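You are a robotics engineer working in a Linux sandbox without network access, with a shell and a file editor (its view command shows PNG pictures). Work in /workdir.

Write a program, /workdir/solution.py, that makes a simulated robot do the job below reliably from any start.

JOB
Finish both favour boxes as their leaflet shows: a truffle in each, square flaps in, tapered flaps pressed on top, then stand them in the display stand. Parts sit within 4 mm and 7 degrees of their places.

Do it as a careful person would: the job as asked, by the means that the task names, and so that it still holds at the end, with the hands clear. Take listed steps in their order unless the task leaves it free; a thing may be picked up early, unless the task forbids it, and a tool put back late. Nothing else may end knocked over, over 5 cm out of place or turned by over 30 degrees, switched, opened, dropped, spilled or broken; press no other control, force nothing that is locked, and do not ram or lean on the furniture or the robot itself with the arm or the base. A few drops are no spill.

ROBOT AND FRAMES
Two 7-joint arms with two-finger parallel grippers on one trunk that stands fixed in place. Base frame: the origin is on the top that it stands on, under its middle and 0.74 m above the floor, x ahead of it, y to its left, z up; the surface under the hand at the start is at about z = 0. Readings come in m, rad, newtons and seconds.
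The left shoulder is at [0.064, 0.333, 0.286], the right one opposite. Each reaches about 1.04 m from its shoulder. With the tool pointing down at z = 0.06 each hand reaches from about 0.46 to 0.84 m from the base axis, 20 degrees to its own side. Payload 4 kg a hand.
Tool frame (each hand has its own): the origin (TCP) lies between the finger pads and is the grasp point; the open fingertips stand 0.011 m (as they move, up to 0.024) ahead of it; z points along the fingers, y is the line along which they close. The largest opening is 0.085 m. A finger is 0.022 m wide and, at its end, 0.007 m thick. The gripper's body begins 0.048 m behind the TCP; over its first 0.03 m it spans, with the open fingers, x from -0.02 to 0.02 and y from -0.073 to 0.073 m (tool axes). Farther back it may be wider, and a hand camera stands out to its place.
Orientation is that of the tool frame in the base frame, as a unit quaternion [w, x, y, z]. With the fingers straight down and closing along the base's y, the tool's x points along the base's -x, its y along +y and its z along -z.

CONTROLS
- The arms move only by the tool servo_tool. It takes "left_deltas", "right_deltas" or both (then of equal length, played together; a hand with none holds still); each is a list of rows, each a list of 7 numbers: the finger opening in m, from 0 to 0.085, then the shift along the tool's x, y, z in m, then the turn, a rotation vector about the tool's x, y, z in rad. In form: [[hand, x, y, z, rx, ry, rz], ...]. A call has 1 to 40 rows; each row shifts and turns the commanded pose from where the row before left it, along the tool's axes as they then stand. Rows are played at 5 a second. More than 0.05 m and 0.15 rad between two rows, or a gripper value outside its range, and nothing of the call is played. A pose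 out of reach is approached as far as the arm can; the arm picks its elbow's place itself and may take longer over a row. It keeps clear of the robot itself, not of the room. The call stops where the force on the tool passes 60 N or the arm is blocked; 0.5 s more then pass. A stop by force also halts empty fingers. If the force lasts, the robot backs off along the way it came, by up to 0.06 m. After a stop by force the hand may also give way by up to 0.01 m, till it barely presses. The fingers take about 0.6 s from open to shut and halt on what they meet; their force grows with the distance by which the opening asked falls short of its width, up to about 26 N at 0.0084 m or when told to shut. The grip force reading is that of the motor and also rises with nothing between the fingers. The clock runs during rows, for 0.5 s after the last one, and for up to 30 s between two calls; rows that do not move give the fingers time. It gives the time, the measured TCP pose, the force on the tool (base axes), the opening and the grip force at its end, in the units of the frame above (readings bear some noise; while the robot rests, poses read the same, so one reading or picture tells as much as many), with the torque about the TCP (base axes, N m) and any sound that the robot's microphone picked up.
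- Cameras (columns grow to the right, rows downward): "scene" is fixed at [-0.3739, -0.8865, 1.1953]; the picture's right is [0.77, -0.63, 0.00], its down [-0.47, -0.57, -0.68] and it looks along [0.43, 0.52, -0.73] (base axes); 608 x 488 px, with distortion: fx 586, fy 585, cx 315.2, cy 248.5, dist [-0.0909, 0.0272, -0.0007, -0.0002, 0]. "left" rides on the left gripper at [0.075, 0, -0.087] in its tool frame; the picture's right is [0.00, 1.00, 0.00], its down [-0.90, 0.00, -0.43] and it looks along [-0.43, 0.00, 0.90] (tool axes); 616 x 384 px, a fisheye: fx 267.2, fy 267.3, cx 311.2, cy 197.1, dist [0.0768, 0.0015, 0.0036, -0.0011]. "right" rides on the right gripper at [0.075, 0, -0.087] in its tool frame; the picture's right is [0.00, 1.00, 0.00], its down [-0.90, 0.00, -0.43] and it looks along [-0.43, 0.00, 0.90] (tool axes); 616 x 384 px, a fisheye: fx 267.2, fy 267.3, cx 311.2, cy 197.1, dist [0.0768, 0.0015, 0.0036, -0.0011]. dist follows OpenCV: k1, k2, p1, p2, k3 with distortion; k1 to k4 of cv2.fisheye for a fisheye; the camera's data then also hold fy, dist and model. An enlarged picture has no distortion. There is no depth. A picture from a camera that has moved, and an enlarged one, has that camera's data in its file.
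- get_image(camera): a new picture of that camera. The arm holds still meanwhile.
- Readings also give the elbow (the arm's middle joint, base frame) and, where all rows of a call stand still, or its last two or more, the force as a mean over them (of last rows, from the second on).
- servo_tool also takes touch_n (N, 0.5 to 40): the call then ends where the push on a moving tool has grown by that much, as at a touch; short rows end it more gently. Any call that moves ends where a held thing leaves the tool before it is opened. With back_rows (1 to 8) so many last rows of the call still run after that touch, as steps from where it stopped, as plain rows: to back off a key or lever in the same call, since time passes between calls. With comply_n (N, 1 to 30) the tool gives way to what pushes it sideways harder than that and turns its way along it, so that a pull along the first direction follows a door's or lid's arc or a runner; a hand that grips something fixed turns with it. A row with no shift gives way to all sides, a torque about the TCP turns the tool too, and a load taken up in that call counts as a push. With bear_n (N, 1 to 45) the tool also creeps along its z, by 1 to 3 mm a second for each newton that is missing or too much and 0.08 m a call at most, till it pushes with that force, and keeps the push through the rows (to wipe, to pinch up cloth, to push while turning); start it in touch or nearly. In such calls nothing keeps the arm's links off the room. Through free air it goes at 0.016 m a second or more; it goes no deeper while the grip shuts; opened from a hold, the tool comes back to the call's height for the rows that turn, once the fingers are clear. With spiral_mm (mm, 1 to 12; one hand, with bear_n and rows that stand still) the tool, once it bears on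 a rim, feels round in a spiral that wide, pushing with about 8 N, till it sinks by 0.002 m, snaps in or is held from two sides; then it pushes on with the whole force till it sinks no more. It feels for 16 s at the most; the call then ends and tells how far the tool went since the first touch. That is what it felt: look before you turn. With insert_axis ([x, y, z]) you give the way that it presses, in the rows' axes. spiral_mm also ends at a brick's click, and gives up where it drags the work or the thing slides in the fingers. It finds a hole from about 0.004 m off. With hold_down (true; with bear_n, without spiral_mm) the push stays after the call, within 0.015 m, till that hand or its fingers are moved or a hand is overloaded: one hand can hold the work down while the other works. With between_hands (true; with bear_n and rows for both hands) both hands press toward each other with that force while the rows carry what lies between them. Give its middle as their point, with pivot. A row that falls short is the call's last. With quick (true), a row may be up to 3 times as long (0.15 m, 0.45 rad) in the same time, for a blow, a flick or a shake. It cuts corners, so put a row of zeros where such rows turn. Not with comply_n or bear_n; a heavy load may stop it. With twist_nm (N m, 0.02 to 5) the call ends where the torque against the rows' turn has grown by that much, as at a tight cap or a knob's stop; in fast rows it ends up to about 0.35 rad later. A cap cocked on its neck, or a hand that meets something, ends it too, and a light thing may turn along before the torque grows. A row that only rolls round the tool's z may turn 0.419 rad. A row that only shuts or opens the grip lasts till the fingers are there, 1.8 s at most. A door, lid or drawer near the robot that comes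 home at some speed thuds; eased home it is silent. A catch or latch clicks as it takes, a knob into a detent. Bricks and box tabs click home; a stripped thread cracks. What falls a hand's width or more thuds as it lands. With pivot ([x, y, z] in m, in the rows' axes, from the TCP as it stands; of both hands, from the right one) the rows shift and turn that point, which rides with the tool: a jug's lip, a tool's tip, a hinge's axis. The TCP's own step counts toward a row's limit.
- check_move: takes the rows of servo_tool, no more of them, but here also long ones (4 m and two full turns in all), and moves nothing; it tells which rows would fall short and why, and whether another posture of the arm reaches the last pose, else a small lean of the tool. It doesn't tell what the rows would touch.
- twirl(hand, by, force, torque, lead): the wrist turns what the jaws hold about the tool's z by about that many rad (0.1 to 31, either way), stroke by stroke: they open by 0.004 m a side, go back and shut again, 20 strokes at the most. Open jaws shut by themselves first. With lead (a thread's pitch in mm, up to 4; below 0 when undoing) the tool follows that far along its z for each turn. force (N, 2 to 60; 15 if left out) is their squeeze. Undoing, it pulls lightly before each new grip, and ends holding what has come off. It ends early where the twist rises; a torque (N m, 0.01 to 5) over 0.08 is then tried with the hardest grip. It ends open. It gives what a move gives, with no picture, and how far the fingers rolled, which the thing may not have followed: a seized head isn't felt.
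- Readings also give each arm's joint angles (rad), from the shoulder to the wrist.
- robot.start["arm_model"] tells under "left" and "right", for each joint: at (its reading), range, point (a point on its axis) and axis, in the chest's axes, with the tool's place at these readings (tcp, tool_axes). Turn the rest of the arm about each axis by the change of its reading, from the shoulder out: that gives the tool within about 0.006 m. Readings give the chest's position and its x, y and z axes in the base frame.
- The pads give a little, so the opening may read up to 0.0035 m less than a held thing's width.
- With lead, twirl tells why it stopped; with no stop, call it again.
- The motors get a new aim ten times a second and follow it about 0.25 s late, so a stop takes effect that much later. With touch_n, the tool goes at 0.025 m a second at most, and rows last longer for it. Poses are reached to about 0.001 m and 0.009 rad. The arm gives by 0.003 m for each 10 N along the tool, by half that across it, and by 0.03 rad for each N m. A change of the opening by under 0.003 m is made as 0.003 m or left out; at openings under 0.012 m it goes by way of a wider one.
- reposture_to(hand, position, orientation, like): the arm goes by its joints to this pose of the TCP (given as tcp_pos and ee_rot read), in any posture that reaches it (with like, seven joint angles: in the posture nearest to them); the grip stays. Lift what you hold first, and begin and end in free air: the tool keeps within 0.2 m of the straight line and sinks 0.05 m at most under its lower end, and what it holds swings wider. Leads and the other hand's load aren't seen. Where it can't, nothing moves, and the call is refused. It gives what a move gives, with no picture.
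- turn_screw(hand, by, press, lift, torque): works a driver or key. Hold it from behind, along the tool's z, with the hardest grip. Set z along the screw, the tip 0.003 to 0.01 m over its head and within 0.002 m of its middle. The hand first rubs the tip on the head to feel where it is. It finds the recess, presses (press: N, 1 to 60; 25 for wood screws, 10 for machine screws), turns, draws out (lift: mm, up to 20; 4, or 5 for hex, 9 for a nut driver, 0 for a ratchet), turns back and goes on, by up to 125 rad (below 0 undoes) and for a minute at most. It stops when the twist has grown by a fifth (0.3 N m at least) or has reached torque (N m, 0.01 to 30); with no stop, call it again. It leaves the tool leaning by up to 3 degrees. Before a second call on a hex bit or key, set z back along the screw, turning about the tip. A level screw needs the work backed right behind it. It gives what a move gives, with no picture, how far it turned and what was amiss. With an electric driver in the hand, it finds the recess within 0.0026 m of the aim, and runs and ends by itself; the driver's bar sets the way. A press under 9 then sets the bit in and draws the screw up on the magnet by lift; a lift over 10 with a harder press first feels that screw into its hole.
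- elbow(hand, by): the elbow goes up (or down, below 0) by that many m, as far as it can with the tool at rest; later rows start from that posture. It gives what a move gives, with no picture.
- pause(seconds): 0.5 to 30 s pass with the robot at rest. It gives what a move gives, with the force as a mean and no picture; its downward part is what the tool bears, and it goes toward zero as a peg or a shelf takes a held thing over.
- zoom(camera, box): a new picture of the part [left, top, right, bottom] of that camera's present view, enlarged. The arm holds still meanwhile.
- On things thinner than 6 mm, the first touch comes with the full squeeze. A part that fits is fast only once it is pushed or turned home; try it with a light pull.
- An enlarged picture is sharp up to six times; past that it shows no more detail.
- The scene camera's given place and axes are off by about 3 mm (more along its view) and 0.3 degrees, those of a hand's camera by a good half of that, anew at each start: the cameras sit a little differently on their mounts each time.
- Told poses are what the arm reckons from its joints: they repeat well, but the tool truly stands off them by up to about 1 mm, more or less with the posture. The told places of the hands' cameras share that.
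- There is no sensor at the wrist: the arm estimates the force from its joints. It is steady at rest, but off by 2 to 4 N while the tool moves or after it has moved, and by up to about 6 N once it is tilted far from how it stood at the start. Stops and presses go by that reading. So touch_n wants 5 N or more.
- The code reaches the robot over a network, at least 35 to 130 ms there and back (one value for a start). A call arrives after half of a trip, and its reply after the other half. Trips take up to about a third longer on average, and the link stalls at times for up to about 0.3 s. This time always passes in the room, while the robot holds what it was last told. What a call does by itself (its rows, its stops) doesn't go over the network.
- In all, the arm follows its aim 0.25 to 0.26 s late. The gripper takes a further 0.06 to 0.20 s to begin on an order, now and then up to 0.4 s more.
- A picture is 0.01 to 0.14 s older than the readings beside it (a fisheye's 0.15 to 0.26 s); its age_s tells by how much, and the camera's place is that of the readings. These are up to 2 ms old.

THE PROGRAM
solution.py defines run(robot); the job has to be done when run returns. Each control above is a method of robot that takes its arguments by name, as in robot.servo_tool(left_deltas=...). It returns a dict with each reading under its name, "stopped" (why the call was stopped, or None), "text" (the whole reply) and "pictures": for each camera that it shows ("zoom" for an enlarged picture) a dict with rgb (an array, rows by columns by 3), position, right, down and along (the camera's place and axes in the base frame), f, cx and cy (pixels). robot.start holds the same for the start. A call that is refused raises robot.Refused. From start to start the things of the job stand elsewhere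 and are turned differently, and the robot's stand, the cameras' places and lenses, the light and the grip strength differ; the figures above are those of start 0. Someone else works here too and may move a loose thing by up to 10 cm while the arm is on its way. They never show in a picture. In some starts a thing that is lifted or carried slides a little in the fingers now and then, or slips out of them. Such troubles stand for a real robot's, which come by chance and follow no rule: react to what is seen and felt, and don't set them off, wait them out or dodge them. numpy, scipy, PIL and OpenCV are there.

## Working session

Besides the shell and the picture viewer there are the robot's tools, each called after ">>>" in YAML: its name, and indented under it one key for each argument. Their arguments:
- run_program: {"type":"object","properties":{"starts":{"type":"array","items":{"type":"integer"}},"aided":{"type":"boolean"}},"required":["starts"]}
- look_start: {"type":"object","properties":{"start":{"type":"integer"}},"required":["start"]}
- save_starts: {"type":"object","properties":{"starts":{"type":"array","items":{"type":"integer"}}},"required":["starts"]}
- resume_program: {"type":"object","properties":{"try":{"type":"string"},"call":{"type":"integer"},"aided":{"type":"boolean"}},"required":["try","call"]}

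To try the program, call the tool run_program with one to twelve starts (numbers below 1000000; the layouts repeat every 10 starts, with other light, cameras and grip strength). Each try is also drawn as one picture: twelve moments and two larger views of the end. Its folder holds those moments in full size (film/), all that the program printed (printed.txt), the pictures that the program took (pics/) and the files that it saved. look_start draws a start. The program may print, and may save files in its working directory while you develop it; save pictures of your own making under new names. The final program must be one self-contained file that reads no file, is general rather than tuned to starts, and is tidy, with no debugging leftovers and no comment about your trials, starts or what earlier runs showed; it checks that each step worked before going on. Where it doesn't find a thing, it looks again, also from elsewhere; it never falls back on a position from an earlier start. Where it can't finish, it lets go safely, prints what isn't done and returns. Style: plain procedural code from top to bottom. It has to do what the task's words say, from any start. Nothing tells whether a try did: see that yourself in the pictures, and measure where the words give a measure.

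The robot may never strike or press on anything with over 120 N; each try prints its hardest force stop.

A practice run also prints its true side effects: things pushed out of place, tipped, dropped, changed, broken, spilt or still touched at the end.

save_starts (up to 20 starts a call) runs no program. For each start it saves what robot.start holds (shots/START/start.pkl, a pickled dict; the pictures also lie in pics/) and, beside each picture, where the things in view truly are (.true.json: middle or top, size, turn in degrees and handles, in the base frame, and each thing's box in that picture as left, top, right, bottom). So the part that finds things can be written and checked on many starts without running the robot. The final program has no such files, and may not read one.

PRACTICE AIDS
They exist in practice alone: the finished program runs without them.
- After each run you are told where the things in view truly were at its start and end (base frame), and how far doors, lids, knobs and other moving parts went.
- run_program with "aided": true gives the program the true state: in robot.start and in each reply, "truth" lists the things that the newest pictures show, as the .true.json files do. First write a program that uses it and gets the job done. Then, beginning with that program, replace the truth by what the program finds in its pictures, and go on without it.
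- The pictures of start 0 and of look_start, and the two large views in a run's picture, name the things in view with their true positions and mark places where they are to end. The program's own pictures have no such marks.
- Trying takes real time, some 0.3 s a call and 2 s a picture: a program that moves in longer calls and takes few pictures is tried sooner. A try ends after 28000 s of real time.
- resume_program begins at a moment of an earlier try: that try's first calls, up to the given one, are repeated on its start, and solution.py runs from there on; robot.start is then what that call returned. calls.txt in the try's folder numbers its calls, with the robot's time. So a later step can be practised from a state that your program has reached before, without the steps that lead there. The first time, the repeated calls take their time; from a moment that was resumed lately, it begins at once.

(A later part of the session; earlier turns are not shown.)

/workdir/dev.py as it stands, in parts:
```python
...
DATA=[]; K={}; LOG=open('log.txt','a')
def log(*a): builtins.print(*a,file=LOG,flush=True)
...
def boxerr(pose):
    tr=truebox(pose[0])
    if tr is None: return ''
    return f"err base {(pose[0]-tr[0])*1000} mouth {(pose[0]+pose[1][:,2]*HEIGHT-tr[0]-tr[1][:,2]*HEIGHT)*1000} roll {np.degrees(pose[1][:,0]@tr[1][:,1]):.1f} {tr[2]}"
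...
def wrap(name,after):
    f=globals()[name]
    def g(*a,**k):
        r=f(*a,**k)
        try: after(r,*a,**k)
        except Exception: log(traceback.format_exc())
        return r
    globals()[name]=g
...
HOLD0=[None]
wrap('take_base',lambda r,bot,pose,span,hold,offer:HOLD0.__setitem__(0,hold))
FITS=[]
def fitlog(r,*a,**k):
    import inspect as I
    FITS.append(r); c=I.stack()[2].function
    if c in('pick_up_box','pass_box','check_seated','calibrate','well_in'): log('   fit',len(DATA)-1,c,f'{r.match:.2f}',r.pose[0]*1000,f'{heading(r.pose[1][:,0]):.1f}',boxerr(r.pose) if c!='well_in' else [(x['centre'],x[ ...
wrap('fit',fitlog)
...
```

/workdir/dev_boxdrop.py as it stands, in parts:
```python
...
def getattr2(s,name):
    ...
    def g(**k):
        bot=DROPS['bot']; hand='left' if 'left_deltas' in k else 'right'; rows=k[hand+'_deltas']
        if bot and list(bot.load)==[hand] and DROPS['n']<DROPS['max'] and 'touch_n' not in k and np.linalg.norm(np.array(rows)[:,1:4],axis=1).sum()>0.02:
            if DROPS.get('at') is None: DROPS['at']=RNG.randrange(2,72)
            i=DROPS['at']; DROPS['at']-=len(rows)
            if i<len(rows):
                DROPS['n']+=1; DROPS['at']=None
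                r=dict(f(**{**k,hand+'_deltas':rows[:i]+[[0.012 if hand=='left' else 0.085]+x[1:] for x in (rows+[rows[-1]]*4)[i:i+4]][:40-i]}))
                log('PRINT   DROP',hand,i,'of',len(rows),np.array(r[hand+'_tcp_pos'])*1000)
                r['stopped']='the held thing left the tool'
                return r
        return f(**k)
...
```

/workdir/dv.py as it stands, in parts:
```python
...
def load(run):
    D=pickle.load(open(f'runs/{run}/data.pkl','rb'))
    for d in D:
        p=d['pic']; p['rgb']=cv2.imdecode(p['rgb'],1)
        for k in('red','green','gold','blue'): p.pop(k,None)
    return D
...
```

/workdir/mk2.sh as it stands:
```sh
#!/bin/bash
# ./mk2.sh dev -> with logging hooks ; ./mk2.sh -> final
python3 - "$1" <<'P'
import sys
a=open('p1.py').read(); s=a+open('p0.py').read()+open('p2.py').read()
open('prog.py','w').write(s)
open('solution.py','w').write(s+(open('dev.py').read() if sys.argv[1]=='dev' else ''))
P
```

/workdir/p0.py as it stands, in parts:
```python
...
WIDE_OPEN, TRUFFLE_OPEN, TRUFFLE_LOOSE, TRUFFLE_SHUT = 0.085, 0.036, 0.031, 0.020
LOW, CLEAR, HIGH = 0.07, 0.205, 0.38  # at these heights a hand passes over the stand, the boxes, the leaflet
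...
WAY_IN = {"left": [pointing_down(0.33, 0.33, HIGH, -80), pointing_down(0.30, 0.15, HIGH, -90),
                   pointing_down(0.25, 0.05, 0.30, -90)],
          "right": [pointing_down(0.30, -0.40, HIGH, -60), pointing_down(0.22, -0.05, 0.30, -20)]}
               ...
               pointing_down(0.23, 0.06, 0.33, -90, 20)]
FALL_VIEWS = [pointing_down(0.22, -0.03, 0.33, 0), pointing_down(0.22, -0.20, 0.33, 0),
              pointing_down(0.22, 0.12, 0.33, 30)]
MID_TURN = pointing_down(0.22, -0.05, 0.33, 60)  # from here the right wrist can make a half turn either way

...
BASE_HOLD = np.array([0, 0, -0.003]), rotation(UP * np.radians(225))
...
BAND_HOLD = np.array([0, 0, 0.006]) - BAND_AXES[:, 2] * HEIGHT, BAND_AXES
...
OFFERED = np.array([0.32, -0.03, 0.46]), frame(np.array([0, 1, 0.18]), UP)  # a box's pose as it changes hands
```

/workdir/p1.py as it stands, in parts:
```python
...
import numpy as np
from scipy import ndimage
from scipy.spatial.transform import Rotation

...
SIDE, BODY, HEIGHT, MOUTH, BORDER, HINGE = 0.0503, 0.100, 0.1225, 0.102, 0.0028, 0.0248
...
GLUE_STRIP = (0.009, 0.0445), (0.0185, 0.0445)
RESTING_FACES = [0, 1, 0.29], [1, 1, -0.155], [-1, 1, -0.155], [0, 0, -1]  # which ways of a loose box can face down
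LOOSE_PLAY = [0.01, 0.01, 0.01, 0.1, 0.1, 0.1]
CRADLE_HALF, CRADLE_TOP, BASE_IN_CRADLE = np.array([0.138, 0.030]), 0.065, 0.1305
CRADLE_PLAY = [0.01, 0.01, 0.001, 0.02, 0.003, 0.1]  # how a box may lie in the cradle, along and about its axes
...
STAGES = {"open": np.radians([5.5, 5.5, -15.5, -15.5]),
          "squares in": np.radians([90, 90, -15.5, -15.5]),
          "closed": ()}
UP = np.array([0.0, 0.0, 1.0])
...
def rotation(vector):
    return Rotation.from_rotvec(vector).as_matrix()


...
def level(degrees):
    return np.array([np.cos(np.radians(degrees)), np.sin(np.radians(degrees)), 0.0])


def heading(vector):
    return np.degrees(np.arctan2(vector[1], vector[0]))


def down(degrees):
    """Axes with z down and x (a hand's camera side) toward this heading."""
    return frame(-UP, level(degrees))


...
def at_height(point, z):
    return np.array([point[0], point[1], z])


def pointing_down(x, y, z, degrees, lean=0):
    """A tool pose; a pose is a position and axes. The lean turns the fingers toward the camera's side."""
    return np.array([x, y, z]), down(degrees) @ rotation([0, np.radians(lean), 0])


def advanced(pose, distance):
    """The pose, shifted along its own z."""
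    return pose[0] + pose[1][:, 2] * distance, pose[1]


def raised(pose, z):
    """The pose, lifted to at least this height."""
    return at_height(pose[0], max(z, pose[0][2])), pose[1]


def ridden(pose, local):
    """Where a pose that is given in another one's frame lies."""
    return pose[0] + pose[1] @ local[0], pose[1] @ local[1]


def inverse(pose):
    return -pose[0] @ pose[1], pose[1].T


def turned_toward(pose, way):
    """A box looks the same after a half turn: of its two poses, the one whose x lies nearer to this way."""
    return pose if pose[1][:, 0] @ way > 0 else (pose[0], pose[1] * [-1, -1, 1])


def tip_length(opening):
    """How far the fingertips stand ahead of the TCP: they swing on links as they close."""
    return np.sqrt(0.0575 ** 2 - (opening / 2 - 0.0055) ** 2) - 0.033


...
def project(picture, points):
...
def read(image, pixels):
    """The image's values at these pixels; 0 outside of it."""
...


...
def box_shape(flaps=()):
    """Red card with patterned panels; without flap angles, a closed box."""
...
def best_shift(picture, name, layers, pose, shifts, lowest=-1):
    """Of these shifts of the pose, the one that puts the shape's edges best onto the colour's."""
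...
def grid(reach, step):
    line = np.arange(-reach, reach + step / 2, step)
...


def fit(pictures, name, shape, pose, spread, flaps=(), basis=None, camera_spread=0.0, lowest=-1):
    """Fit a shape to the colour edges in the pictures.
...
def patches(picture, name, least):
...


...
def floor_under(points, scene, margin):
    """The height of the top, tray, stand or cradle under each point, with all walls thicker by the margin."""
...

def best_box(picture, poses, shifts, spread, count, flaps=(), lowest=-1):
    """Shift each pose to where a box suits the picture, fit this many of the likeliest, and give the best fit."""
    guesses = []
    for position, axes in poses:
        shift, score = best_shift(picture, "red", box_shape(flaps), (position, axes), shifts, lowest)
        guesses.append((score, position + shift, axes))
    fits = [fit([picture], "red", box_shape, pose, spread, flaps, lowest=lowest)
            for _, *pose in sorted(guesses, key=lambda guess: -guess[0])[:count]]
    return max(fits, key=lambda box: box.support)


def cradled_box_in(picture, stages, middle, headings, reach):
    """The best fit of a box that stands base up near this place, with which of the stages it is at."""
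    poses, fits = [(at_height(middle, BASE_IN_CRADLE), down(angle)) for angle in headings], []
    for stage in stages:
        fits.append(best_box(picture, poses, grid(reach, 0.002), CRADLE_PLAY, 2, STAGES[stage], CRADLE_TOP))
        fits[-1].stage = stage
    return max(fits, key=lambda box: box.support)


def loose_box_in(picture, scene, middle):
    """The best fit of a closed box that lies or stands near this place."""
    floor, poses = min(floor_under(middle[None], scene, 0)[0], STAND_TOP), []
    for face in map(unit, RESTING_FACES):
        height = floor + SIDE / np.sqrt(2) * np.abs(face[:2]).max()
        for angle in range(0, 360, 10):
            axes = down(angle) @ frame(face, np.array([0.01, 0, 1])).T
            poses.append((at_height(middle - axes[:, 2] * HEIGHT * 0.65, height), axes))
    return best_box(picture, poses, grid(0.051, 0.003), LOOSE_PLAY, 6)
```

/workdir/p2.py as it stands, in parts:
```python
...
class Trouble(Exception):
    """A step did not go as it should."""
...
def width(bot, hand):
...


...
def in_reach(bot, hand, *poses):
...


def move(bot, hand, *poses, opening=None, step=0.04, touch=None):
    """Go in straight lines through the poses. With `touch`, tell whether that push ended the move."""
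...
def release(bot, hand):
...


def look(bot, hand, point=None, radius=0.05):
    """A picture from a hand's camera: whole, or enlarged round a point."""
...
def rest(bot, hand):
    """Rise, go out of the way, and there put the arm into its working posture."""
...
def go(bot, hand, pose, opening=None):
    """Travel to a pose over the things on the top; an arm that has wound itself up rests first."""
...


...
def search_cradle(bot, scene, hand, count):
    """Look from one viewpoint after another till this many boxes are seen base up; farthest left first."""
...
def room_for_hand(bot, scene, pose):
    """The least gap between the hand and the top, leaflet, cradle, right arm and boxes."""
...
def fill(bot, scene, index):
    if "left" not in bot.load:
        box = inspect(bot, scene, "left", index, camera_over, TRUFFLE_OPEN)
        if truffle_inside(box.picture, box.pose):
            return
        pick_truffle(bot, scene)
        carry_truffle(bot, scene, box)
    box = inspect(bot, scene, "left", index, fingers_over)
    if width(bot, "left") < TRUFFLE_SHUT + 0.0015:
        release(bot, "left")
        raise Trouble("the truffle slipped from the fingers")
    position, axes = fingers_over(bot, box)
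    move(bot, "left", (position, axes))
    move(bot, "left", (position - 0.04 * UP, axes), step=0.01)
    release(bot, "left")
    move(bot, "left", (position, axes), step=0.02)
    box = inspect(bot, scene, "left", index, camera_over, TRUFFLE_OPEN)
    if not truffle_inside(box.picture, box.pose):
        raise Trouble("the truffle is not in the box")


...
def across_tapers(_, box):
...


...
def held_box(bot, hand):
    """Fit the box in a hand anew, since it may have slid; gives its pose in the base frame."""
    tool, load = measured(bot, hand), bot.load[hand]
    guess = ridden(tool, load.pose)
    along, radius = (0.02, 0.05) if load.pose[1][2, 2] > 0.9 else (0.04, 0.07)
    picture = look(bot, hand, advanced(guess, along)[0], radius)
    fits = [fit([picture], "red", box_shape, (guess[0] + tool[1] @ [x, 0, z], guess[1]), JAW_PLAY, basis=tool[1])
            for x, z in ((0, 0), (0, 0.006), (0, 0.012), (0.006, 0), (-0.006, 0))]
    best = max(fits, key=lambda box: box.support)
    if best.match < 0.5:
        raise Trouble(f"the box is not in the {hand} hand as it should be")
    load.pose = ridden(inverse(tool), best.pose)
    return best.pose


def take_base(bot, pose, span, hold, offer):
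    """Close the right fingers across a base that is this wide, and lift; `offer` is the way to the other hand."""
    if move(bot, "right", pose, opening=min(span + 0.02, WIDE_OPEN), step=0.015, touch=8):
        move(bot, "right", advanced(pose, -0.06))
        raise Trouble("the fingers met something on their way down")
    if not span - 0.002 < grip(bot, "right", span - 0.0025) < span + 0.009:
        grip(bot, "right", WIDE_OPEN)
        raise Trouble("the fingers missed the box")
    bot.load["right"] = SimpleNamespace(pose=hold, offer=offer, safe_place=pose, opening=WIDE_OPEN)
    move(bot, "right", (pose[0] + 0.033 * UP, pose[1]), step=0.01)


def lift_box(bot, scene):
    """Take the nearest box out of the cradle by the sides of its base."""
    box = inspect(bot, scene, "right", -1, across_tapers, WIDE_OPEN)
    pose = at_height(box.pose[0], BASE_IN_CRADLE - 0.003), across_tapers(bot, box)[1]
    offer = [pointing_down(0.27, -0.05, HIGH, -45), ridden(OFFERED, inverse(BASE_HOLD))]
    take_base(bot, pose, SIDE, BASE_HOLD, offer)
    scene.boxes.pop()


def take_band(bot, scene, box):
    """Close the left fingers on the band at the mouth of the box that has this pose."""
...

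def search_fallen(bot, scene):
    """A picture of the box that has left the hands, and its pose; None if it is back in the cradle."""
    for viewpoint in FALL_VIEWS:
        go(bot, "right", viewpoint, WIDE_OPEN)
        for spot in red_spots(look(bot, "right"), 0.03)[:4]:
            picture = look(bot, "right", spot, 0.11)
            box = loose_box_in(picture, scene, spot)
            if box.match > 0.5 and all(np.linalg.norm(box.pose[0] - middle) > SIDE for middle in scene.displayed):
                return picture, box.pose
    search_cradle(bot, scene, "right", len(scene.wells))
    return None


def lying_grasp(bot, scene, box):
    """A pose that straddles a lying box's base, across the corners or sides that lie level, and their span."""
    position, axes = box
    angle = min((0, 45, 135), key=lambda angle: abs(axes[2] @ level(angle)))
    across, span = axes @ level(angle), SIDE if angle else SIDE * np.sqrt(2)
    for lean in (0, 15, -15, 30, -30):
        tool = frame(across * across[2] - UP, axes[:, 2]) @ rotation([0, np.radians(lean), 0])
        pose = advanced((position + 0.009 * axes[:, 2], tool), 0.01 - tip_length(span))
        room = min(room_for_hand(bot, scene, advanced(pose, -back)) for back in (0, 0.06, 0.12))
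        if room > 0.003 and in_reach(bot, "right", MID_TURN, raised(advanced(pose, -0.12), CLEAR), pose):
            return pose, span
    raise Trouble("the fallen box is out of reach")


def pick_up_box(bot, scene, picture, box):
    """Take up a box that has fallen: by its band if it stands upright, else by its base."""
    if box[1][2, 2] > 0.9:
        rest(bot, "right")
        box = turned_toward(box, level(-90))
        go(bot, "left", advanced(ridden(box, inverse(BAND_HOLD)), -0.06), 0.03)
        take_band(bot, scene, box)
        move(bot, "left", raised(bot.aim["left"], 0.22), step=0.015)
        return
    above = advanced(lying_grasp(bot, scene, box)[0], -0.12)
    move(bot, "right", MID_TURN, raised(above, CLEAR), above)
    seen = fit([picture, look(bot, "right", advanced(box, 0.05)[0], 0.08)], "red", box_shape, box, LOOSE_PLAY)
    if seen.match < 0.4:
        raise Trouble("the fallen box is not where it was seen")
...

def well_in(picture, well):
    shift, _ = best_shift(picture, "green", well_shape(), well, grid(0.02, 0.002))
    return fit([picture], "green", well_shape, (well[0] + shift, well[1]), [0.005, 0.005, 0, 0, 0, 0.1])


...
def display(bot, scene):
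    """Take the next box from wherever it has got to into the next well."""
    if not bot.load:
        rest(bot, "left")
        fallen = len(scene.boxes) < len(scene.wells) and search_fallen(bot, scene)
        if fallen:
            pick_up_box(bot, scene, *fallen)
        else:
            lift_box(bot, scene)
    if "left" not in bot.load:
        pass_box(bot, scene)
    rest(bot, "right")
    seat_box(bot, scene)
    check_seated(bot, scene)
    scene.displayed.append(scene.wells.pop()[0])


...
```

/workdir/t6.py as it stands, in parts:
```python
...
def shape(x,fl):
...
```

```bash
cd /workdir && cp p0.py p0_v4.py && cp p1.py p1_v4.py && cp p2.py p2_v4.py && python3 - <<'P'
import re
s=open('p1.py').read()
s=s.replace('''RESTING_FACES = [0, 1, 0.29], [1, 1, -0.155], [-1, 1, -0.155], [0, 0, -1]  # which ways of a loose box can face down
LOOSE_PLAY = [0.01, 0.01, 0.01, 0.1, 0.1, 0.1]
''','''LOOSE_PLAY = [0.01, 0.01, 0.01, 0.1, 0.1, 0.1]  # how far the first guess of a fallen box's pose may be off
''')
s=s.replace('from scipy import ndimage\n','from scipy import ndimage, optimize\n')
i=s.index('def best_box(')
s=s[:i]+'''def cradled_box_in(picture, stages, middle, headings, reach):
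    """The best fit of a box that stands base up near this place, with which of the stages it is at."""
    middle, fits = at_height(middle, BASE_IN_CRADLE), []
    for stage in stages:
        flaps, guesses = STAGES[stage], []
        for angle in headings:
            shift, score = best_shift(picture, "red", box_shape(flaps), (middle, down(angle)),
                                      grid(reach, 0.002), CRADLE_TOP)
            guesses.append((score, middle + shift, down(angle)))
        for _, *pose in sorted(guesses, key=lambda guess: -guess[0])[:2]:
            fits.append(fit([picture], "red", box_shape, pose, CRADLE_PLAY, flaps, lowest=CRADLE_TOP))
            fits[-1].stage = stage
    return max(fits, key=lambda box: box.support)


def stray_patch(pictures, others):
    """The place, away from the other ones, that lies deepest in red in all pictures, and its outline in each."""
    cells = np.mgrid[0:0.35:0.005, -0.45:0.35:0.005, 0.02:0.1:0.01].reshape(3, -1).T
    for other in others:
        cells = cells[np.linalg.norm((cells - other)[:, :2], axis=1) > SIDE]
    views, depth = [(picture, patches(picture, "red", 0.18)) for picture in pictures], 0
    for picture, hulls in views:
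        mask = cv2.drawContours(np.zeros(picture["rgb"].shape[:2], np.uint8), hulls, -1, 1, cv2.FILLED)
        depth += np.sqrt(read(ndimage.distance_transform_edt(mask), project(picture, cells)))
    middle = cells[depth.argmax()]
    return middle, [(picture, hull[:, 0]) for picture, hulls in views for hull in hulls
                    if cv2.pointPolygonTest(hull, project(picture, middle).tolist(), False) > 0]


def loose_box_in(pictures, others):
    """The pose in which a box, however it lies, fills a stray red patch; None if there is no such patch."""
    middle, outlines = stray_patch(pictures, others)
    if len(outlines) < 2:
        return None
    corners = np.vstack([corners for corners, red in box_shape()[0] if red]) - UP * HEIGHT / 2
    ways = np.array([level(angle)[:2] for angle in range(0, 360, 15)]).T

    def misses(guess):
        points = guess[:3] + corners @ rotation(guess[3:]).T
        return np.concatenate([(project(picture, points) @ ways).max(0) - (hull @ ways).max(0)
                               for picture, hull in outlines])

    best = min((optimize.least_squares(misses, np.r_[middle, turn], loss="soft_l1", x_scale="jac")
                for turn in Rotation.create_group("O").as_rotvec()), key=lambda result: result.cost)
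    return advanced((best.x[:3], rotation(best.x[3:])), -HEIGHT / 2)
'''
open('p1.py','w').write(s)

s=open('p0.py').read()
s=s.replace('''FALL_VIEWS = [pointing_down(0.22, -0.03, 0.33, 0), pointing_down(0.22, -0.20, 0.33, 0),
              pointing_down(0.22, 0.12, 0.33, 30)]
''','''FALL_VIEWS = [pointing_down(0.20, y, 0.33, 0) for y in (-0.20, -0.05, 0.10)]
''')
s+='''WAY_TO_OFFER = pointing_down(0.27, -0.05, HIGH, -45)
'''
open('p0.py','w').write(s)

s=open('p2.py').read()
s=s.replace('''    if best.match < 0.5:
        raise Trouble(f"the box is not in the {hand} hand as it should be")
''','''    if best.match < 0.5:
        if width(bot, hand) < bot.opening[hand] + 0.0005:
            del bot.load[hand]
        raise Trouble(f"the box is not in the {hand} hand as it should be")
''')
s=s.replace('''def take_base(bot, pose, span, hold, offer):
    """Close the right fingers across a base that is this wide, and lift; `offer` is the way to the other hand."""
''','''def take_base(bot, pose, span, hold):
    """Close the right fingers across a base that is this wide, and lift it a little."""
''')
s=s.replace("SimpleNamespace(pose=hold, offer=offer, safe_place","SimpleNamespace(pose=hold, safe_place")
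s=s.replace('''    pose = at_height(box.pose[0], BASE_IN_CRADLE - 0.003), across_tapers(bot, box)[1]
    offer = [pointing_down(0.27, -0.05, HIGH, -45), ridden(OFFERED, inverse(BASE_HOLD))]
    take_base(bot, pose, SIDE, BASE_HOLD, offer)
''','''    take_base(bot, (at_height(box.pose[0], BASE_IN_CRADLE - 0.003), across_tapers(bot, box)[1]), SIDE, BASE_HOLD)
''')
i,j=s.index('def search_fallen('),s.index('def well_in(')
s=s[:i]+'''def search_fallen(bot, scene):
    """A close picture of the box that has left the hands, and its pose; None if it is back in the cradle."""
    pictures = []
    for viewpoint in FALL_VIEWS:
        go(bot, "right", viewpoint, WIDE_OPEN)
        pictures.append(look(bot, "right"))
    guess = loose_box_in(pictures, [box.pose[0] for box in scene.boxes] + scene.displayed)
    if guess:
        middle = advanced(guess, HEIGHT / 2)[0]
        for viewpoint in sorted(FALL_VIEWS, key=lambda view: np.linalg.norm(view[0] - middle)):
            go(bot, "right", viewpoint)
            picture = look(bot, "right", middle, 0.08)
            seen = fit([picture], "red", box_shape, guess, LOOSE_PLAY)
            if seen.match > 0.45:
                return picture, seen.pose
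    search_cradle(bot, scene, "right", len(scene.wells))
    return None


def second_look(bot, hand, picture, box):
    """A fallen box's pose, from an earlier picture and a new one."""
    seen = fit([picture, look(bot, hand, advanced(box, HEIGHT / 2)[0], 0.08)], "red", box_shape, box, LOOSE_PLAY)
    if seen.match < 0.35:
        raise Trouble("the fallen box is not where it was seen")
    return seen.pose


def base_grasp(bot, scene, box):
    """The steepest pose that straddles a fallen box's base, across two sides or corners, and their span."""
    grasps = []
    for angle in (45, 90, 135, 225, 270, 315):
        span = SIDE if angle % 90 else SIDE * np.sqrt(2)
        tips = np.array([[x, y * (span / 2 + 0.017), tip_length(span)] for x in (-0.011, 0.011) for y in (-1, 1)])
        for pitch in range(0, 136, 15):
            axes = box[1] @ rotation(UP * np.radians(angle)) @ rotation([0, -np.radians(pitch), 0])
            pose = advanced((advanced(box, 0.009)[0], axes), 0.01 - tip_length(span))
            points = pose[0] + tips @ axes.T
            room = min(room_for_hand(bot, scene, advanced(pose, -back)) for back in (0, 0.06, 0.12))
            if axes[2, 2] < -0.5 and room > 0.003 and (points[:, 2] > floor_under(points, scene, 0.003)).all():
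                grasps.append((pose, span))
    for pose, span in sorted(grasps, key=lambda grasp: grasp[0][1][2, 2]):
        if in_reach(bot, "right", MID_TURN, raised(advanced(pose, -0.12), CLEAR), pose, raised(pose, 0.28)):
            return pose, span
    raise Trouble("the fallen box is out of reach")


def pick_up_box(bot, scene, picture, box):
    """Take up a box that has fallen: by its band if it stands more or less upright, else by its base."""
    if box[1][2, 2] > 0.8:
        rest(bot, "right")
        box = turned_toward(box, level(-90))
        go(bot, "left", advanced(ridden(box, inverse(BAND_HOLD)), -0.065), 0.04)
        take_band(bot, scene, second_look(bot, "left", picture, box))
        move(bot, "left", raised(bot.aim["left"], 0.22), step=0.015)
        return
    pose, span = base_grasp(bot, scene, box)
    hold = ridden(inverse(pose), box)
    move(bot, "right", MID_TURN, raised(advanced(pose, -0.12), CLEAR), advanced(pose, -0.12))
    pose = ridden(second_look(bot, "right", picture, box), inverse(hold))
    move(bot, "right", advanced(pose, -0.06))
    take_base(bot, pose, span, hold)


def offer_box(bot):
    """Hold the box out toward the left hand, rolled so that the arm reaches it and stays away from the wall."""
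    move(bot, "right", raised(bot.aim["right"], 0.28))
    for roll in (0, 180, 30, 210, -30, 150, 60, 240, -60, 120, 90, 270):
        pose = ridden((OFFERED[0], OFFERED[1] @ rotation(UP * np.radians(roll))), inverse(bot.load["right"].pose))
        if pose[1][0, 2] > -0.1 and pose[1][2, 2] < 0.3:
            for route in ([WAY_TO_OFFER, pose], [MID_TURN, pose]):
                if in_reach(bot, "right", *route, advanced(pose, -0.06), WAY_IN["right"][0]):
                    move(bot, "right", *route)
                    return
    raise Trouble("the right hand cannot hold the box out")


def pass_box(bot, scene):
    """Take the box from the right hand into the left one."""
    offer_box(bot)
    box = turned_toward(held_box(bot, "right"), [0.9, 0, 0.4])
    move(bot, "left", WAY_IN["left"][0], advanced(ridden(box, inverse(BAND_HOLD)), -0.065), opening=0.04)
    box = turned_toward(held_box(bot, "right"), box[1][:, 0])
    seen = fit([look(bot, "left", advanced(box, 0.08)[0], 0.08)], "red", box_shape, box,
               [0.002, 0.003, 0.001, 0.02, 0.01, 0.02])
    take_band(bot, scene, seen.pose if seen.match > 0.5 else box)
    release(bot, "right")
    move(bot, "right", advanced(bot.aim["right"], -0.06))
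    move(bot, "right", WAY_IN["right"][0])


'''+s[j:]
s=s.replace('''    if not bot.load:
        rest(bot, "left")
        fallen =''','''    if "left" not in bot.load:
        rest(bot, "left")
    if not bot.load:
        fallen =''')
open('p2.py','w').write(s)

s=open('dev.py').read()
s=re.sub(r"wrap\('loose_box_in'.*\n","""wrap('loose_box_in',lambda r,*a:log('   loose',len(DATA)-1,*((r[0]*1000,f'tilt {np.degrees(np.arccos(r[1][2,2])):.0f} h {heading(r[1][:,2]):.0f}',boxerr(r)[:62]) if r else ['none']),[(x['centre'],x['tilt']) for x in K['favour box']]))
wrap('base_grasp',lambda r,*a:log('   loose grasp',r[0][1][:,2]*100,r[0][1][:,0]*100,round(r[1]*1000)))
wrap('offer_box',lambda r,bot:log('   offer',bot.aim['right'][1][:,2]*100))
""",s)
s=s.replace("lambda r,bot,pose,span,hold,offer:","lambda r,bot,pose,span,hold:").replace("c in('pick_up_box',","c in('search_fallen','second_look',")
open('dev.py','w').write(s)
s=open('dev_boxdrop.py').read().replace("0.012 if hand=='left'","0.03 if hand=='left'")
open('dev_boxdrop.py','w').write(s)
P
cat > bd.sh <<'E'
#!/bin/bash
for d in runs/$1_*; do echo "== $d $(grep -E '^[0-9]+ t[0-9]+' $d/log.txt | tail -1 | cut -d' ' -f1-2)"; grep -E "PRINT|STOP|REFUSED|Error|MOVED.*(stand|cradle|tray|leaflet)|loose|second_look|search_fallen" $d/log.txt | grep -v "as much as was asked\|held thing slipped out" | sed 's/  */ /g; s/head pan, tilt: \[[^]]*\]//; s/\[89.*//; s/\[90\..*//; s/ mouth.*roll//; s/PRINT//; s/\] [-0-9.]* err/] err/' | uniq | head -${3:-30} | cut -c1-${2:-130}; done
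E
./mk2.sh dev && cat dev_boxdrop.py >> solution.py && python3 -c "import solution" && echo ok
```

```text
ok
```

>>> run_program:
  starts: [72,73,75,77]
  aided: true

```text
start 72: the program ran to its end; ended at 418 s after 269 calls; force stops 0; side effects: none; picture: runs/030_start72/film.png
truly, at the start (base frame, m): display stand middle [0.249, -0.17, 0.011], turned -91.0 degrees; favour box middle [0.122, 0.191, 0.07], turned -94.0 degrees; wrapped truffle middle [0.117, -0.179, 0.015], turned -80.0 degrees; favour box middle [0.113, 0.061, 0.07], turned -94.0 degrees; wrapped truffle middle [0.118, -0.231, 0.015], turned -156.0 degrees; favour box leaflet middle [0.44, -0.027, 0.133], turned -89.0 degrees; second favour box back square flap middle [0.13, 0.044, 0.143], turned to 6.0 degrees (shut 90.0, open 6.0); second favour box back tapered flap middle [0.136, 0.079, 0.143], turned to -15.0 degrees (shut 90.0, open -15.0); second favour box front tapered flap middle [0.093, 0.042, 0.144], turned to -16.0 degrees (shut 90.0, open -16.0); second favour box front square flap middle [0.099, 0.079, 0.144], turned to 5.0 degrees (shut 90.0, open 5.0); first favour box back square flap middle [0.139, 0.173, 0.143], turned to 6.0 degrees (shut 90.0, open 6.0); first favour box back tapered flap middle [0.145, 0.209, 0.143], turned to -15.0 degrees (shut 90.0, open -15.0); first favour box front tapered flap middle [0.102, 0.172, 0.144], turned to -16.0 degrees (shut 90.0, open -16.0); first favour box front square flap middle [0.108, 0.208, 0.144], turned to 5.0 degrees (shut 90.0, open 5.0); folded cream t-shirt middle [0.312, -0.655, 0.031], turned -89.0 degrees; folded cream t-shirt middle [0.315, -0.651, 0.01], turned -91.0 degrees
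truly, at the end (base frame, m): display stand middle [0.249, -0.17, 0.011], turned -91.0 degrees; favour box middle [0.25, -0.106, 0.073], turned 89.0 degrees; favour box middle [0.248, -0.235, 0.073], turned 90.0 degrees; wrapped truffle middle [0.247, -0.221, 0.023], turned 180.0 degrees; folded cream t-shirt middle [0.312, -0.655, 0.031], turned -89.0 degrees; folded cream t-shirt middle [0.315, -0.651, 0.01], turned -91.0 degrees
truly, parts that move: second favour box back square flap turns from 90 (shut) to 6 (open) degrees: 6 at the start, 6 to 90.1 on the way, 89.6 at the end; second favour box back tapered flap turns from 90 (shut) to -15 (open) degrees: -15 at the start, -15.4 to 90 on the way, 89.7 at the end; second favour box front tapered flap turns from 90 (shut) to -16 (open) degrees: -16 at the start, -16 to 90.4 on the way, 89.7 at the end; second favour box front square flap turns from 90 (shut) to 5 (open) degrees: 5 at the start, 5 to 91 on the way, 90.7 at the end; first favour box back square flap turns from 90 (shut) to 6 (open) degrees: 6 at the start, 6 to 90.1 on the way, 89.6 at the end; first favour box back tapered flap turns from 90 (shut) to -15 (open) degrees: -15 at the start, -15.4 to 90 on the way, 89.7 at the end; first favour box front tapered flap turns from 90 (shut) to -16 (open) degrees: -16 at the start, -16 to 90.3 on the way, 89.7 at the end; first favour box front square flap turns from 90 (shut) to 5 (open) degrees: 5 at the start, 5 to 91 on the way, 90.7 at the end

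start 73: the program ran to its end; ended at 532 s after 334 calls; force stops 0; side effects: none; picture: runs/030_start73/film.png
truly, at the start (base frame, m): display stand middle [0.219, -0.187, 0.011], turned -99.0 degrees; favour box middle [0.111, 0.175, 0.07], turned -90.0 degrees; wrapped truffle middle [0.069, -0.168, 0.015], turned -47.0 degrees; favour box middle [0.111, 0.045, 0.07], turned -90.0 degrees; wrapped truffle middle [0.078, -0.251, 0.015], turned 5.0 degrees; favour box leaflet middle [0.422, 0.009, 0.133], turned -91.0 degrees; second favour box back square flap middle [0.129, 0.029, 0.143], turned to 6.0 degrees (shut 90.0, open 6.0); second favour box back tapered flap middle [0.133, 0.065, 0.143], turned to -15.0 degrees (shut 90.0, open -15.0); second favour box front tapered flap middle [0.093, 0.025, 0.144], turned to -16.0 degrees (shut 90.0, open -16.0); second favour box front square flap middle [0.096, 0.062, 0.144], turned to 5.0 degrees (shut 90.0, open 5.0); first favour box back square flap middle [0.129, 0.159, 0.143], turned to 6.0 degrees (shut 90.0, open 6.0); folded cream t-shirt middle [0.312, -0.655, 0.031], turned -89.0 degrees; first favour box back tapered flap middle [0.133, 0.195, 0.143], turned to -15.0 degrees (shut 90.0, open -15.0); first favour box front tapered flap middle [0.093, 0.155, 0.144], turned to -16.0 degrees (shut 90.0, open -16.0); folded cream t-shirt middle [0.315, -0.651, 0.01], turned -91.0 degrees; box cradle middle [0.11, 0.11, 0.029], turned -90.0 degrees
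truly, at the end (base frame, m): display stand middle [0.219, -0.187, 0.011], turned -99.0 degrees; favour box middle [0.228, -0.123, 0.073], turned -99.0 degrees; favour box middle [0.209, -0.252, 0.073], turned 81.0 degrees; wrapped truffle middle [0.21, -0.241, 0.023], turned 9.0 degrees; folded cream t-shirt middle [0.312, -0.655, 0.031], turned -89.0 degrees; folded cream t-shirt middle [0.315, -0.651, 0.01], turned -91.0 degrees
truly, parts that move: second favour box back square flap turns from 90 (shut) to 6 (open) degrees: 6 at the start, 6 to 90.2 on the way, 89.6 at the end; second favour box back tapered flap turns from 90 (shut) to -15 (open) degrees: -15 at the start, -15 to 90 on the way, 89.7 at the end; second favour box front tapered flap turns from 90 (shut) to -16 (open) degrees: -16 at the start, -16 to 90.4 on the way, 89.7 at the end; second favour box front square flap turns from 90 (shut) to 5 (open) degrees: 5 at the start, 5 to 91 on the way, 90.7 at the end; first favour box back square flap turns from 90 (shut) to 6 (open) degrees: 6 at the start, 6 to 90.2 on the way, 89.6 at the end; first favour box back tapered flap turns from 90 (shut) to -15 (open) degrees: -15 at the start, -15.2 to 90 on the way, 89.7 at the end; first favour box front tapered flap turns from 90 (shut) to -16 (open) degrees: -16 at the start, -16.2 to 90.4 on the way, 89.7 at the end; first favour box front square flap turns from 90 (shut) to 5 (open) degrees: 5 at the start, 5 to 91 on the way, 90.7 at the end

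start 75: the program ran to its end; ended at 536 s after 340 calls; force stops 1, the hardest at 60 N; side effects: none; picture: runs/030_start75/film.png
truly, at the start (base frame, m): display stand middle [0.226, -0.173, 0.011], turned -92.0 degrees; favour box middle [0.111, 0.175, 0.07], turned -90.0 degrees; wrapped truffle middle [0.104, -0.164, 0.015], turned -60.0 degrees; favour box middle [0.111, 0.045, 0.07], turned -90.0 degrees; wrapped truffle middle [0.094, -0.222, 0.015], turned -20.0 degrees; folded cream t-shirt middle [0.312, -0.655, 0.031], turned -89.0 degrees; folded cream t-shirt middle [0.315, -0.651, 0.01], turned -91.0 degrees; favour box leaflet middle [0.442, 0.015, 0.133], turned -95.0 degrees; second favour box back square flap middle [0.129, 0.029, 0.143], turned to 6.0 degrees (shut 90.0, open 6.0); second favour box back tapered flap middle [0.133, 0.065, 0.143], turned to -15.0 degrees (shut 90.0, open -15.0); second favour box front tapered flap middle [0.093, 0.025, 0.144], turned to -16.0 degrees (shut 90.0, open -16.0); second favour box front square flap middle [0.096, 0.062, 0.144], turned to 5.0 degrees (shut 90.0, open 5.0); first favour box back square flap middle [0.129, 0.159, 0.143], turned to 6.0 degrees (shut 90.0, open 6.0)
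truly, at the end (base frame, m): display stand middle [0.226, -0.173, 0.011], turned -92.0 degrees; favour box middle [0.229, -0.109, 0.073], turned 88.0 degrees; favour box middle [0.224, -0.239, 0.073], turned 88.0 degrees; wrapped truffle middle [0.226, -0.221, 0.025], turned -89.0 degrees; folded cream t-shirt middle [0.312, -0.655, 0.031], turned -89.0 degrees; folded cream t-shirt middle [0.315, -0.651, 0.01], turned -91.0 degrees
truly, parts that move: second favour box back square flap turns from 90 (shut) to 6 (open) degrees: 6 at the start, 6 to 91 on the way, 90.7 at the end; second favour box back tapered flap turns from 90 (shut) to -15 (open) degrees: -15 at the start, -15.4 to 90.3 on the way, 89.7 at the end; second favour box front tapered flap turns from 90 (shut) to -16 (open) degrees: -16 at the start, -16.9 to 90 on the way, 89.7 at the end; second favour box front square flap turns from 90 (shut) to 5 (open) degrees: 5 at the start, 5 to 90.1 on the way, 89.6 at the end; first favour box back square flap turns from 90 (shut) to 6 (open) degrees: 6 at the start, 6 to 90.1 on the way, 89.6 at the end; first favour box back tapered flap turns from 90 (shut) to -15 (open) degrees: -15 at the start, -15 to 89.9 on the way, 89.7 at the end; first favour box front square flap turns from 90 (shut) to 5 (open) degrees: 5 at the start, 5 to 91 on the way, 90.7 at the end; first favour box front tapered flap turns from 90 (shut) to -16 (open) degrees: -16 at the start, -16.6 to 90.3 on the way, 89.7 at the end

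start 77: the program ran to its end; ended at 454 s after 272 calls; force stops 0; side effects: none; picture: runs/030_start77/film.png
truly, at the start (base frame, m): display stand middle [0.206, -0.187, 0.011], turned -90.0 degrees; favour box middle [0.107, 0.173, 0.07], turned -87.0 degrees; wrapped truffle middle [0.094, -0.166, 0.015], turned -50.0 degrees; favour box middle [0.114, 0.043, 0.07], turned -87.0 degrees; wrapped truffle middle [0.094, -0.225, 0.015], turned -10.0 degrees; favour box leaflet middle [0.426, 0.004, 0.133], turned -84.0 degrees; folded cream t-shirt middle [0.312, -0.655, 0.031], turned -89.0 degrees; folded cream t-shirt middle [0.315, -0.651, 0.01], turned -91.0 degrees; second favour box back square flap middle [0.133, 0.028, 0.143], turned to 6.0 degrees (shut 90.0, open 6.0); second favour box back tapered flap middle [0.135, 0.064, 0.143], turned to -15.0 degrees (shut 90.0, open -15.0); second favour box front tapered flap middle [0.097, 0.022, 0.144], turned to -16.0 degrees (shut 90.0, open -16.0); second favour box front square flap middle [0.098, 0.058, 0.144], turned to 5.0 degrees (shut 90.0, open 5.0); first favour box back square flap middle [0.126, 0.157, 0.143], turned to 6.0 degrees (shut 90.0, open 6.0); first favour box back tapered flap middle [0.127, 0.194, 0.143], turned to -15.0 degrees (shut 90.0, open -15.0); first favour box front square flap middle [0.091, 0.188, 0.144], turned to 5.0 degrees (shut 90.0, open 5.0); box cradle middle [0.109, 0.108, 0.029], turned -87.0 degrees
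truly, at the end (base frame, m): display stand middle [0.206, -0.187, 0.011], turned -90.0 degrees; favour box middle [0.206, -0.123, 0.073], turned 90.0 degrees; favour box middle [0.206, -0.253, 0.073], turned 90.0 degrees; wrapped truffle middle [0.206, -0.272, 0.025], turned -154.0 degrees; folded cream t-shirt middle [0.312, -0.655, 0.031], turned -89.0 degrees; folded cream t-shirt middle [0.315, -0.651, 0.01], turned -91.0 degrees
truly, parts that move: second favour box back square flap turns from 90 (shut) to 6 (open) degrees: 6 at the start, 6 to 90.1 on the way, 89.6 at the end; second favour box back tapered flap turns from 90 (shut) to -15 (open) degrees: -15 at the start, -16.4 to 90 on the way, 89.7 at the end; second favour box front tapered flap turns from 90 (shut) to -16 (open) degrees: -16 at the start, -16 to 90.4 on the way, 89.7 at the end; second favour box front square flap turns from 90 (shut) to 5 (open) degrees: 5 at the start, 5 to 91 on the way, 90.7 at the end; first favour box back square flap turns from 90 (shut) to 6 (open) degrees: 6 at the start, 6 to 91 on the way, 89.7 at the end; first favour box back tapered flap turns from 90 (shut) to -15 (open) degrees: -15 at the start, -17.5 to 90.5 on the way, 89.7 at the end; first favour box front square flap turns from 90 (shut) to 5 (open) degrees: 5 at the start, 5 to 91 on the way, 89.7 at the end; first favour box front tapered flap turns from 90 (shut) to -16 (open) degrees: -16 at the start, -16 to 90 on the way, 89.7 at the end
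```

```bash
cd /workdir && ./bd.sh 030 125 40; grep -B4 -A3 "STOP.*60\|STOP.*force" runs/030_start75/log.txt | grep -v "as much" | sed 's/  */ /g' | cut -c1-200 | tail -12
```

```text
== runs/030_start72 269 t418
 DROP right 1 of 5 [115.5 61.3 279.7]
 loose 31 [112.5 61.2 132.5] tilt 173 h 139 err base [ 4.5 -2.8 1.5] -0.6 [([0.123, 0.191, 0.07], 178), ([0.11, 0.064, 0.07],
 fit 32 search_fallen 0.41 [103.9 62.4 124.3] err base [-4.1 -1.6 -6.7] -0.2 
 fit 33 search_fallen 0.36 [105.1 64.9 123.6] err base [-2.9 0.9 -7.4] -1.6 
 fit 34 search_fallen 0.60 [109.3 62.6 126.3] err base [ 1.3 -1.4 -4.7] 2.2 
 loose grasp [ 7.9 -0.4 -99.7] [-62. 78.3 -5.3] 50
 fit 35 second_look 0.42 [111. 59.7 128.9] err base [ 3. -4.3 -2.1] 1.9 
 DROP right 24 of 40 [275. -48.5 387.1]
 loose 38 [220.8 135.1 30.4] tilt 104 h -78 err base [ 0.3 1.3 -3.3] -0.7 [90 [([0.123, 0.191, 0.07], 178), ([0.233, 0.076, 0
 fit 39 search_fallen 0.69 [219.9 132.3 28.2] err base [-0.6 -1.5 -5.6] 0.1 
 loose grasp [ 2.2 -0.9 -100. ] [ 20.8 -97.8 1.4] 71
 fit 40 second_look 0.66 [220.1 132.7 30.3] err base [-0.4 -1. -3.4] -0.1 
 Both boxes are filled, closed and standing in the stand.
== runs/030_start73 334 t532
 DROP right 14 of 23 [311.1 -32.3 444.8]
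 loose 31 [316.7 34.4 32.5] tilt 106 h -163 err base [ 3.7 -0.1 -1.2] 0.6 
 fit 32 search_fallen 0.62 [314.9 33.2 37.6] err base [ 1.9 -1.3 3.9] 0.5 
 loose grasp [ 2.4 -2. -100. ] [-95.4 -30. -1.7] 71
 fit 33 second_look 0.59 [314.7 34.1 33.5] err base [ 1.7 -0.4 -0.3] 0.2 
 DROP left 4 of 14 [260.6 19.1 380.2]
 loose 39 [275.9 36.7 -7.1] tilt 3 h -63 err base [-0.1 5.9 -7.9] -0.9 [90 [([0.112, 0.175, 0.07], 178), ([0.276, 0.031, 0.06
 fit 40 search_fallen 0.86 [278. 29.9 -0.8] err base [ 2. -0.8 -1.5] -0.5 
 fit 41 second_look 0.52 [277.9 30.8 8.4] err base [1.9 0.1 7.7] -0.1 
 DROP right 0 of 25 [192.9 62.2 329.3]
 loose 50 [272.3 143. 33.2] tilt 101 h 180 err base [ 3.3 0.5 -1.3] 0.3 
 fit 51 search_fallen 0.72 [270.2 142.4 32.8] err base [ 1.2 -0.1 -1.7] 0.8 
 loose grasp [ -6.1 -0.6 -99.8] [-99.8 -0.4 6.1] 71
 fit 52 second_look 0.62 [270.2 142.3 33.9] err base [ 1.2 -0.2 -0.6] 0.8 
 DROP left 2 of 6 [237.6 -77.5 198.9]
 loose 58 [221.8 -20.1 26.2] tilt 84 h 93 err base [1.6 0.2 1.2] -1.1 
 fit 59 search_fallen 0.84 [220.7 -19.8 29.4] err base [0.5 0.4 4.4] -1.8 
 loose grasp [ -3.7 12.3 -99.2] [-2.8 99.2 12.4] 50
 fit 60 second_look 0.79 [220.9 -20. 25.3] err base [0.6 0.3 0.3] -0.9 
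 Both boxes are filled, closed and standing in the stand.
== runs/030_start75 340 t536
 DROP right 13 of 23 [307.4 -32.9 439.2]
 loose 31 [317.4 29.8 29.5] tilt 106 h 174 err base [ 2.1 -1.2 -4.5] -0.5 
 fit 32 search_fallen 0.69 [316.4 29.5 30.4] err base [ 1.2 -1.5 -3.6] 0.2 
 loose grasp [ 0.1 0.5 -100. ] [-99.5 10. -0.1] 71
 fit 33 second_look 0.51 [316.4 31.3 32.8] err base [ 1.1 0.3 -1.2] 1.5 
 DROP right 4 of 8 [307.3 31.9 279.6]
177 t267 r [ 425.9 -238.4 359.2] F [ 0.2 2. -0.4] w69.3 g0 [-0. 0.3 -0.5 1.4 0.2 1.6 1. ] the right wrist leant on something,
 Trying again: the right hand did not get to its rest.
 loose 36 [327.1 38.4 29.3] tilt 105 h 174 err base [ 1.8 -0.8 -4.7] 1.8 
 fit 37 search_fallen 0.72 [326. 37.7 28.6] err base [ 0.8 -1.5 -5.4] 0.7 
 loose grasp [ -0.5 0.4 -100. ] [-99.5 9.9 0.6] 71
 fit 38 second_look 0.49 [325.3 39. 36.3] err base [ 0.1 -0.2 2.3] 0.1 
196 t293 r [317.2 39.7 61.2] F [-0.5 0.3 -1.7] w67.7 g0 [ 0.3 1.2 -1.4 1.8 1.3 1.3 1. ] stops so far: 1, the hardest at 60 N 
202 t299 r [ 407.3 -190.5 319.5] F [-0.9 2.2 1.4] w67.7 g0 [-0.1 0.5 -0.9 1.4 0.4 1.7 0.6] the right wrist leant on something
 Trying again: the right hand did not get to its rest.
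 loose 41 [321.6 31.1 30.2] tilt 105 h 171 err base [ 1.3 -0.6 -3.8] 1.1 
 fit 42 search_fallen 0.69 [320.2 29.5 31.3] err base [-0. -2.2 -2.7] -0.1 
 loose grasp [ 0. 0.7 -100. ] [-98.8 15.4 0.1] 71
 fit 43 second_look 0.49 [320. 31.3 35.1] err base [-0.2 -0.4 1.1] -0.9 
 DROP right 21 of 25 [320.6 -27.7 459.6]
 loose 55 [324.6 46.8 30.5] tilt 106 h 179 err base [ 1.9 -0.7 -3.5] -0.9 [90 [([0.264, 0.048, 0.017], 106), ([0.224, -0.239,
 fit 56 search_fallen 0.71 [323.5 45.8 29.3] err base [ 0.7 -1.7 -4.7] -0.0 
 loose grasp [ -0.3 0.4 -100. ] [-100. 1. 0.3] 71
 fit 57 second_look 0.49 [322.8 47. 36.7] err base [ 0. -0.5 2.7] 0.5 
282 t441 r [314.9 47.2 57.4] F [-0.4 0.8 -1.5] w66.7 g0 [ 0.3 1.3 -1.5 1.8 1.3 1.4 1.1] hardest press of base, trunk or arm s
 DROP right 3 of 6 [314.9 47.2 57.4]
288 t447 r [ 412.7 -186.7 317.4] F [0. 1.3 0.8] w70.0 g0 [-0.1 0.5 -0.9 1.4 0.5 1.7 0.7] the right wrist leant on something, 
 Trying again: the right hand did not get to its rest.
 loose 60 [323.1 47.9 30.2] tilt 105 h 179 err base [ 1.4 -1.6 -3.8] -1.0 [90 [([0.262, 0.05, 0.017], 106), ([0.224, -0.239, 
 fit 61 search_fallen 0.72 [321.8 47.2 29.3] err base [ 0. -2.3 -4.7] -0.2 
 loose grasp [ -0.7 0.4 -100. ] [-100. 1.9 0.7] 71
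 fit 62 second_look 0.52 [321.5 48.8 35. ] err base [-0.3 -0.7 1. ] 0.6 
 Both boxes are filled, closed and standing in the stand.
== runs/030_start77 272 t454
 DROP left 7 of 8 [ 202. -214.3 199.4]
 loose 34 [ 199.7 -225.8 14.5] tilt 5 h 87 err base [-1.8 -8.3 -7.2] -0.3 [90 [([0.104, 0.171, 0.07], 178), ([0.202, -0.217, 
 fit 35 search_fallen 0.61 [ 201.8 -216.9 21.4] err base [ 0.3 0.6 -0.4] 0.5 
 fit 36 second_look 0.61 [ 200.5 -215.8 20.4] err base [-1. 1.7 -1.4] -0.3 
 DROP left 7 of 8 [ 203.8 -214.4 199.7]
 loose 39 [ 199.8 -242.8 16.8] tilt 15 h -82 err base [-0.7 -4.3 -5.2] -0.3 [90 [([0.104, 0.171, 0.07], 178), ([0.203, -0.258
 fit 40 search_fallen 0.52 [ 200.6 -238.4 23.3] err base [0.1 0.1 1.3] -0.8 
 fit 41 second_look 0.55 [ 199.3 -238.9 24.3] err base [-1.2 -0.4 2.3] -0.0 
 Both boxes are filled, closed and standing in the stand.
 MOVED favour box [0.223, -0.239, 0.093] 88.0 -> [0.224, -0.239, 0.073] 88.0 0
248 t378 l [ 223.3 -234.9 140.5] F [ 0.8 -0.1 -0.7] w30.0 g0 [-1.4 -0.8 -2.2 1.6 -1.1 0.9 1.2] hardest press of base, trunk or arm so far: 38 N stops so far: 2, the hardest at 60 N
249 t380 l [ 222.9 -234.5 199.9] F [-0.2 0.7 -0.8] w30.0 g0 [-1.4 -0.7 -2.1 1.5 -1. 1.1 1.1] hardest press of base, trunk or arm so far: 38 N stops so far: 2, the hardest at 60 N
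250 t381 l [ 223. -234.4 199.8] F [-0.2 0.7 -0.8] w30.0 g0 [-1.4 -0.7 -2.1 1.5 -1. 1.1 1.1] hardest press of base, trunk or arm so far: 38 N stops so far: 2, the hardest at 60 N
--
 held 68 left [ 1.5 1.2 -0.8] [ 0.1 0.4 -0.1] match 0.94 err base [-1.1 -0.9 0.1] mouth [-1. -0.8 0.1] roll 1.3 [90.7, 89.6, 89.6, 89.6]
 fit 69 well_in 0.50 [ 227.5 -109.7 11. ] -92.3 [([0.226, -0.173, 0.011], -92.0)]
332 t521 l [ 228.8 -105.8 157.8] F [ 1.4 0.5 -1.7] w1.3 g22 [ 0.5 0.5 -0.8 2. 0.4 0.5 0.1] hardest press of base, trunk or arm so far: 38 N stops so far: 3, the hardest at 60 N
 MOVED favour box [0.229, -0.109, 0.092] 88.0 -> [0.229, -0.109, 0.073] 88.0 0
334 t526 l [ 229.5 -106. 138.5] F [ 1.1 0.6 -0.5] w30.0 g0 [ 0.6 0.5 -0.7 2. 0.5 0.4 0.1] hardest press of base, trunk or arm so far: 38 N stops so far: 3, the hardest at 60 N
335 t528 l [ 229.2 -105.6 199.7] F [ 0.2 0.8 -3. ] w30.0 g0 [ 0.4 0.4 -0.9 1.9 0.3 0.6 0.2] hardest press of base, trunk or arm so far: 38 N stops so far: 3, the hardest at 60 N
336 t529 l [ 229.2 -105.5 199.6] F [ 0.1 0.8 -3. ] w30.0 g0 [ 0.4 0.4 -0.9 1.9 0.3 0.6 0.2] hardest press of base, trunk or arm so far: 38 N stops so far: 3, the hardest at 60 N
```

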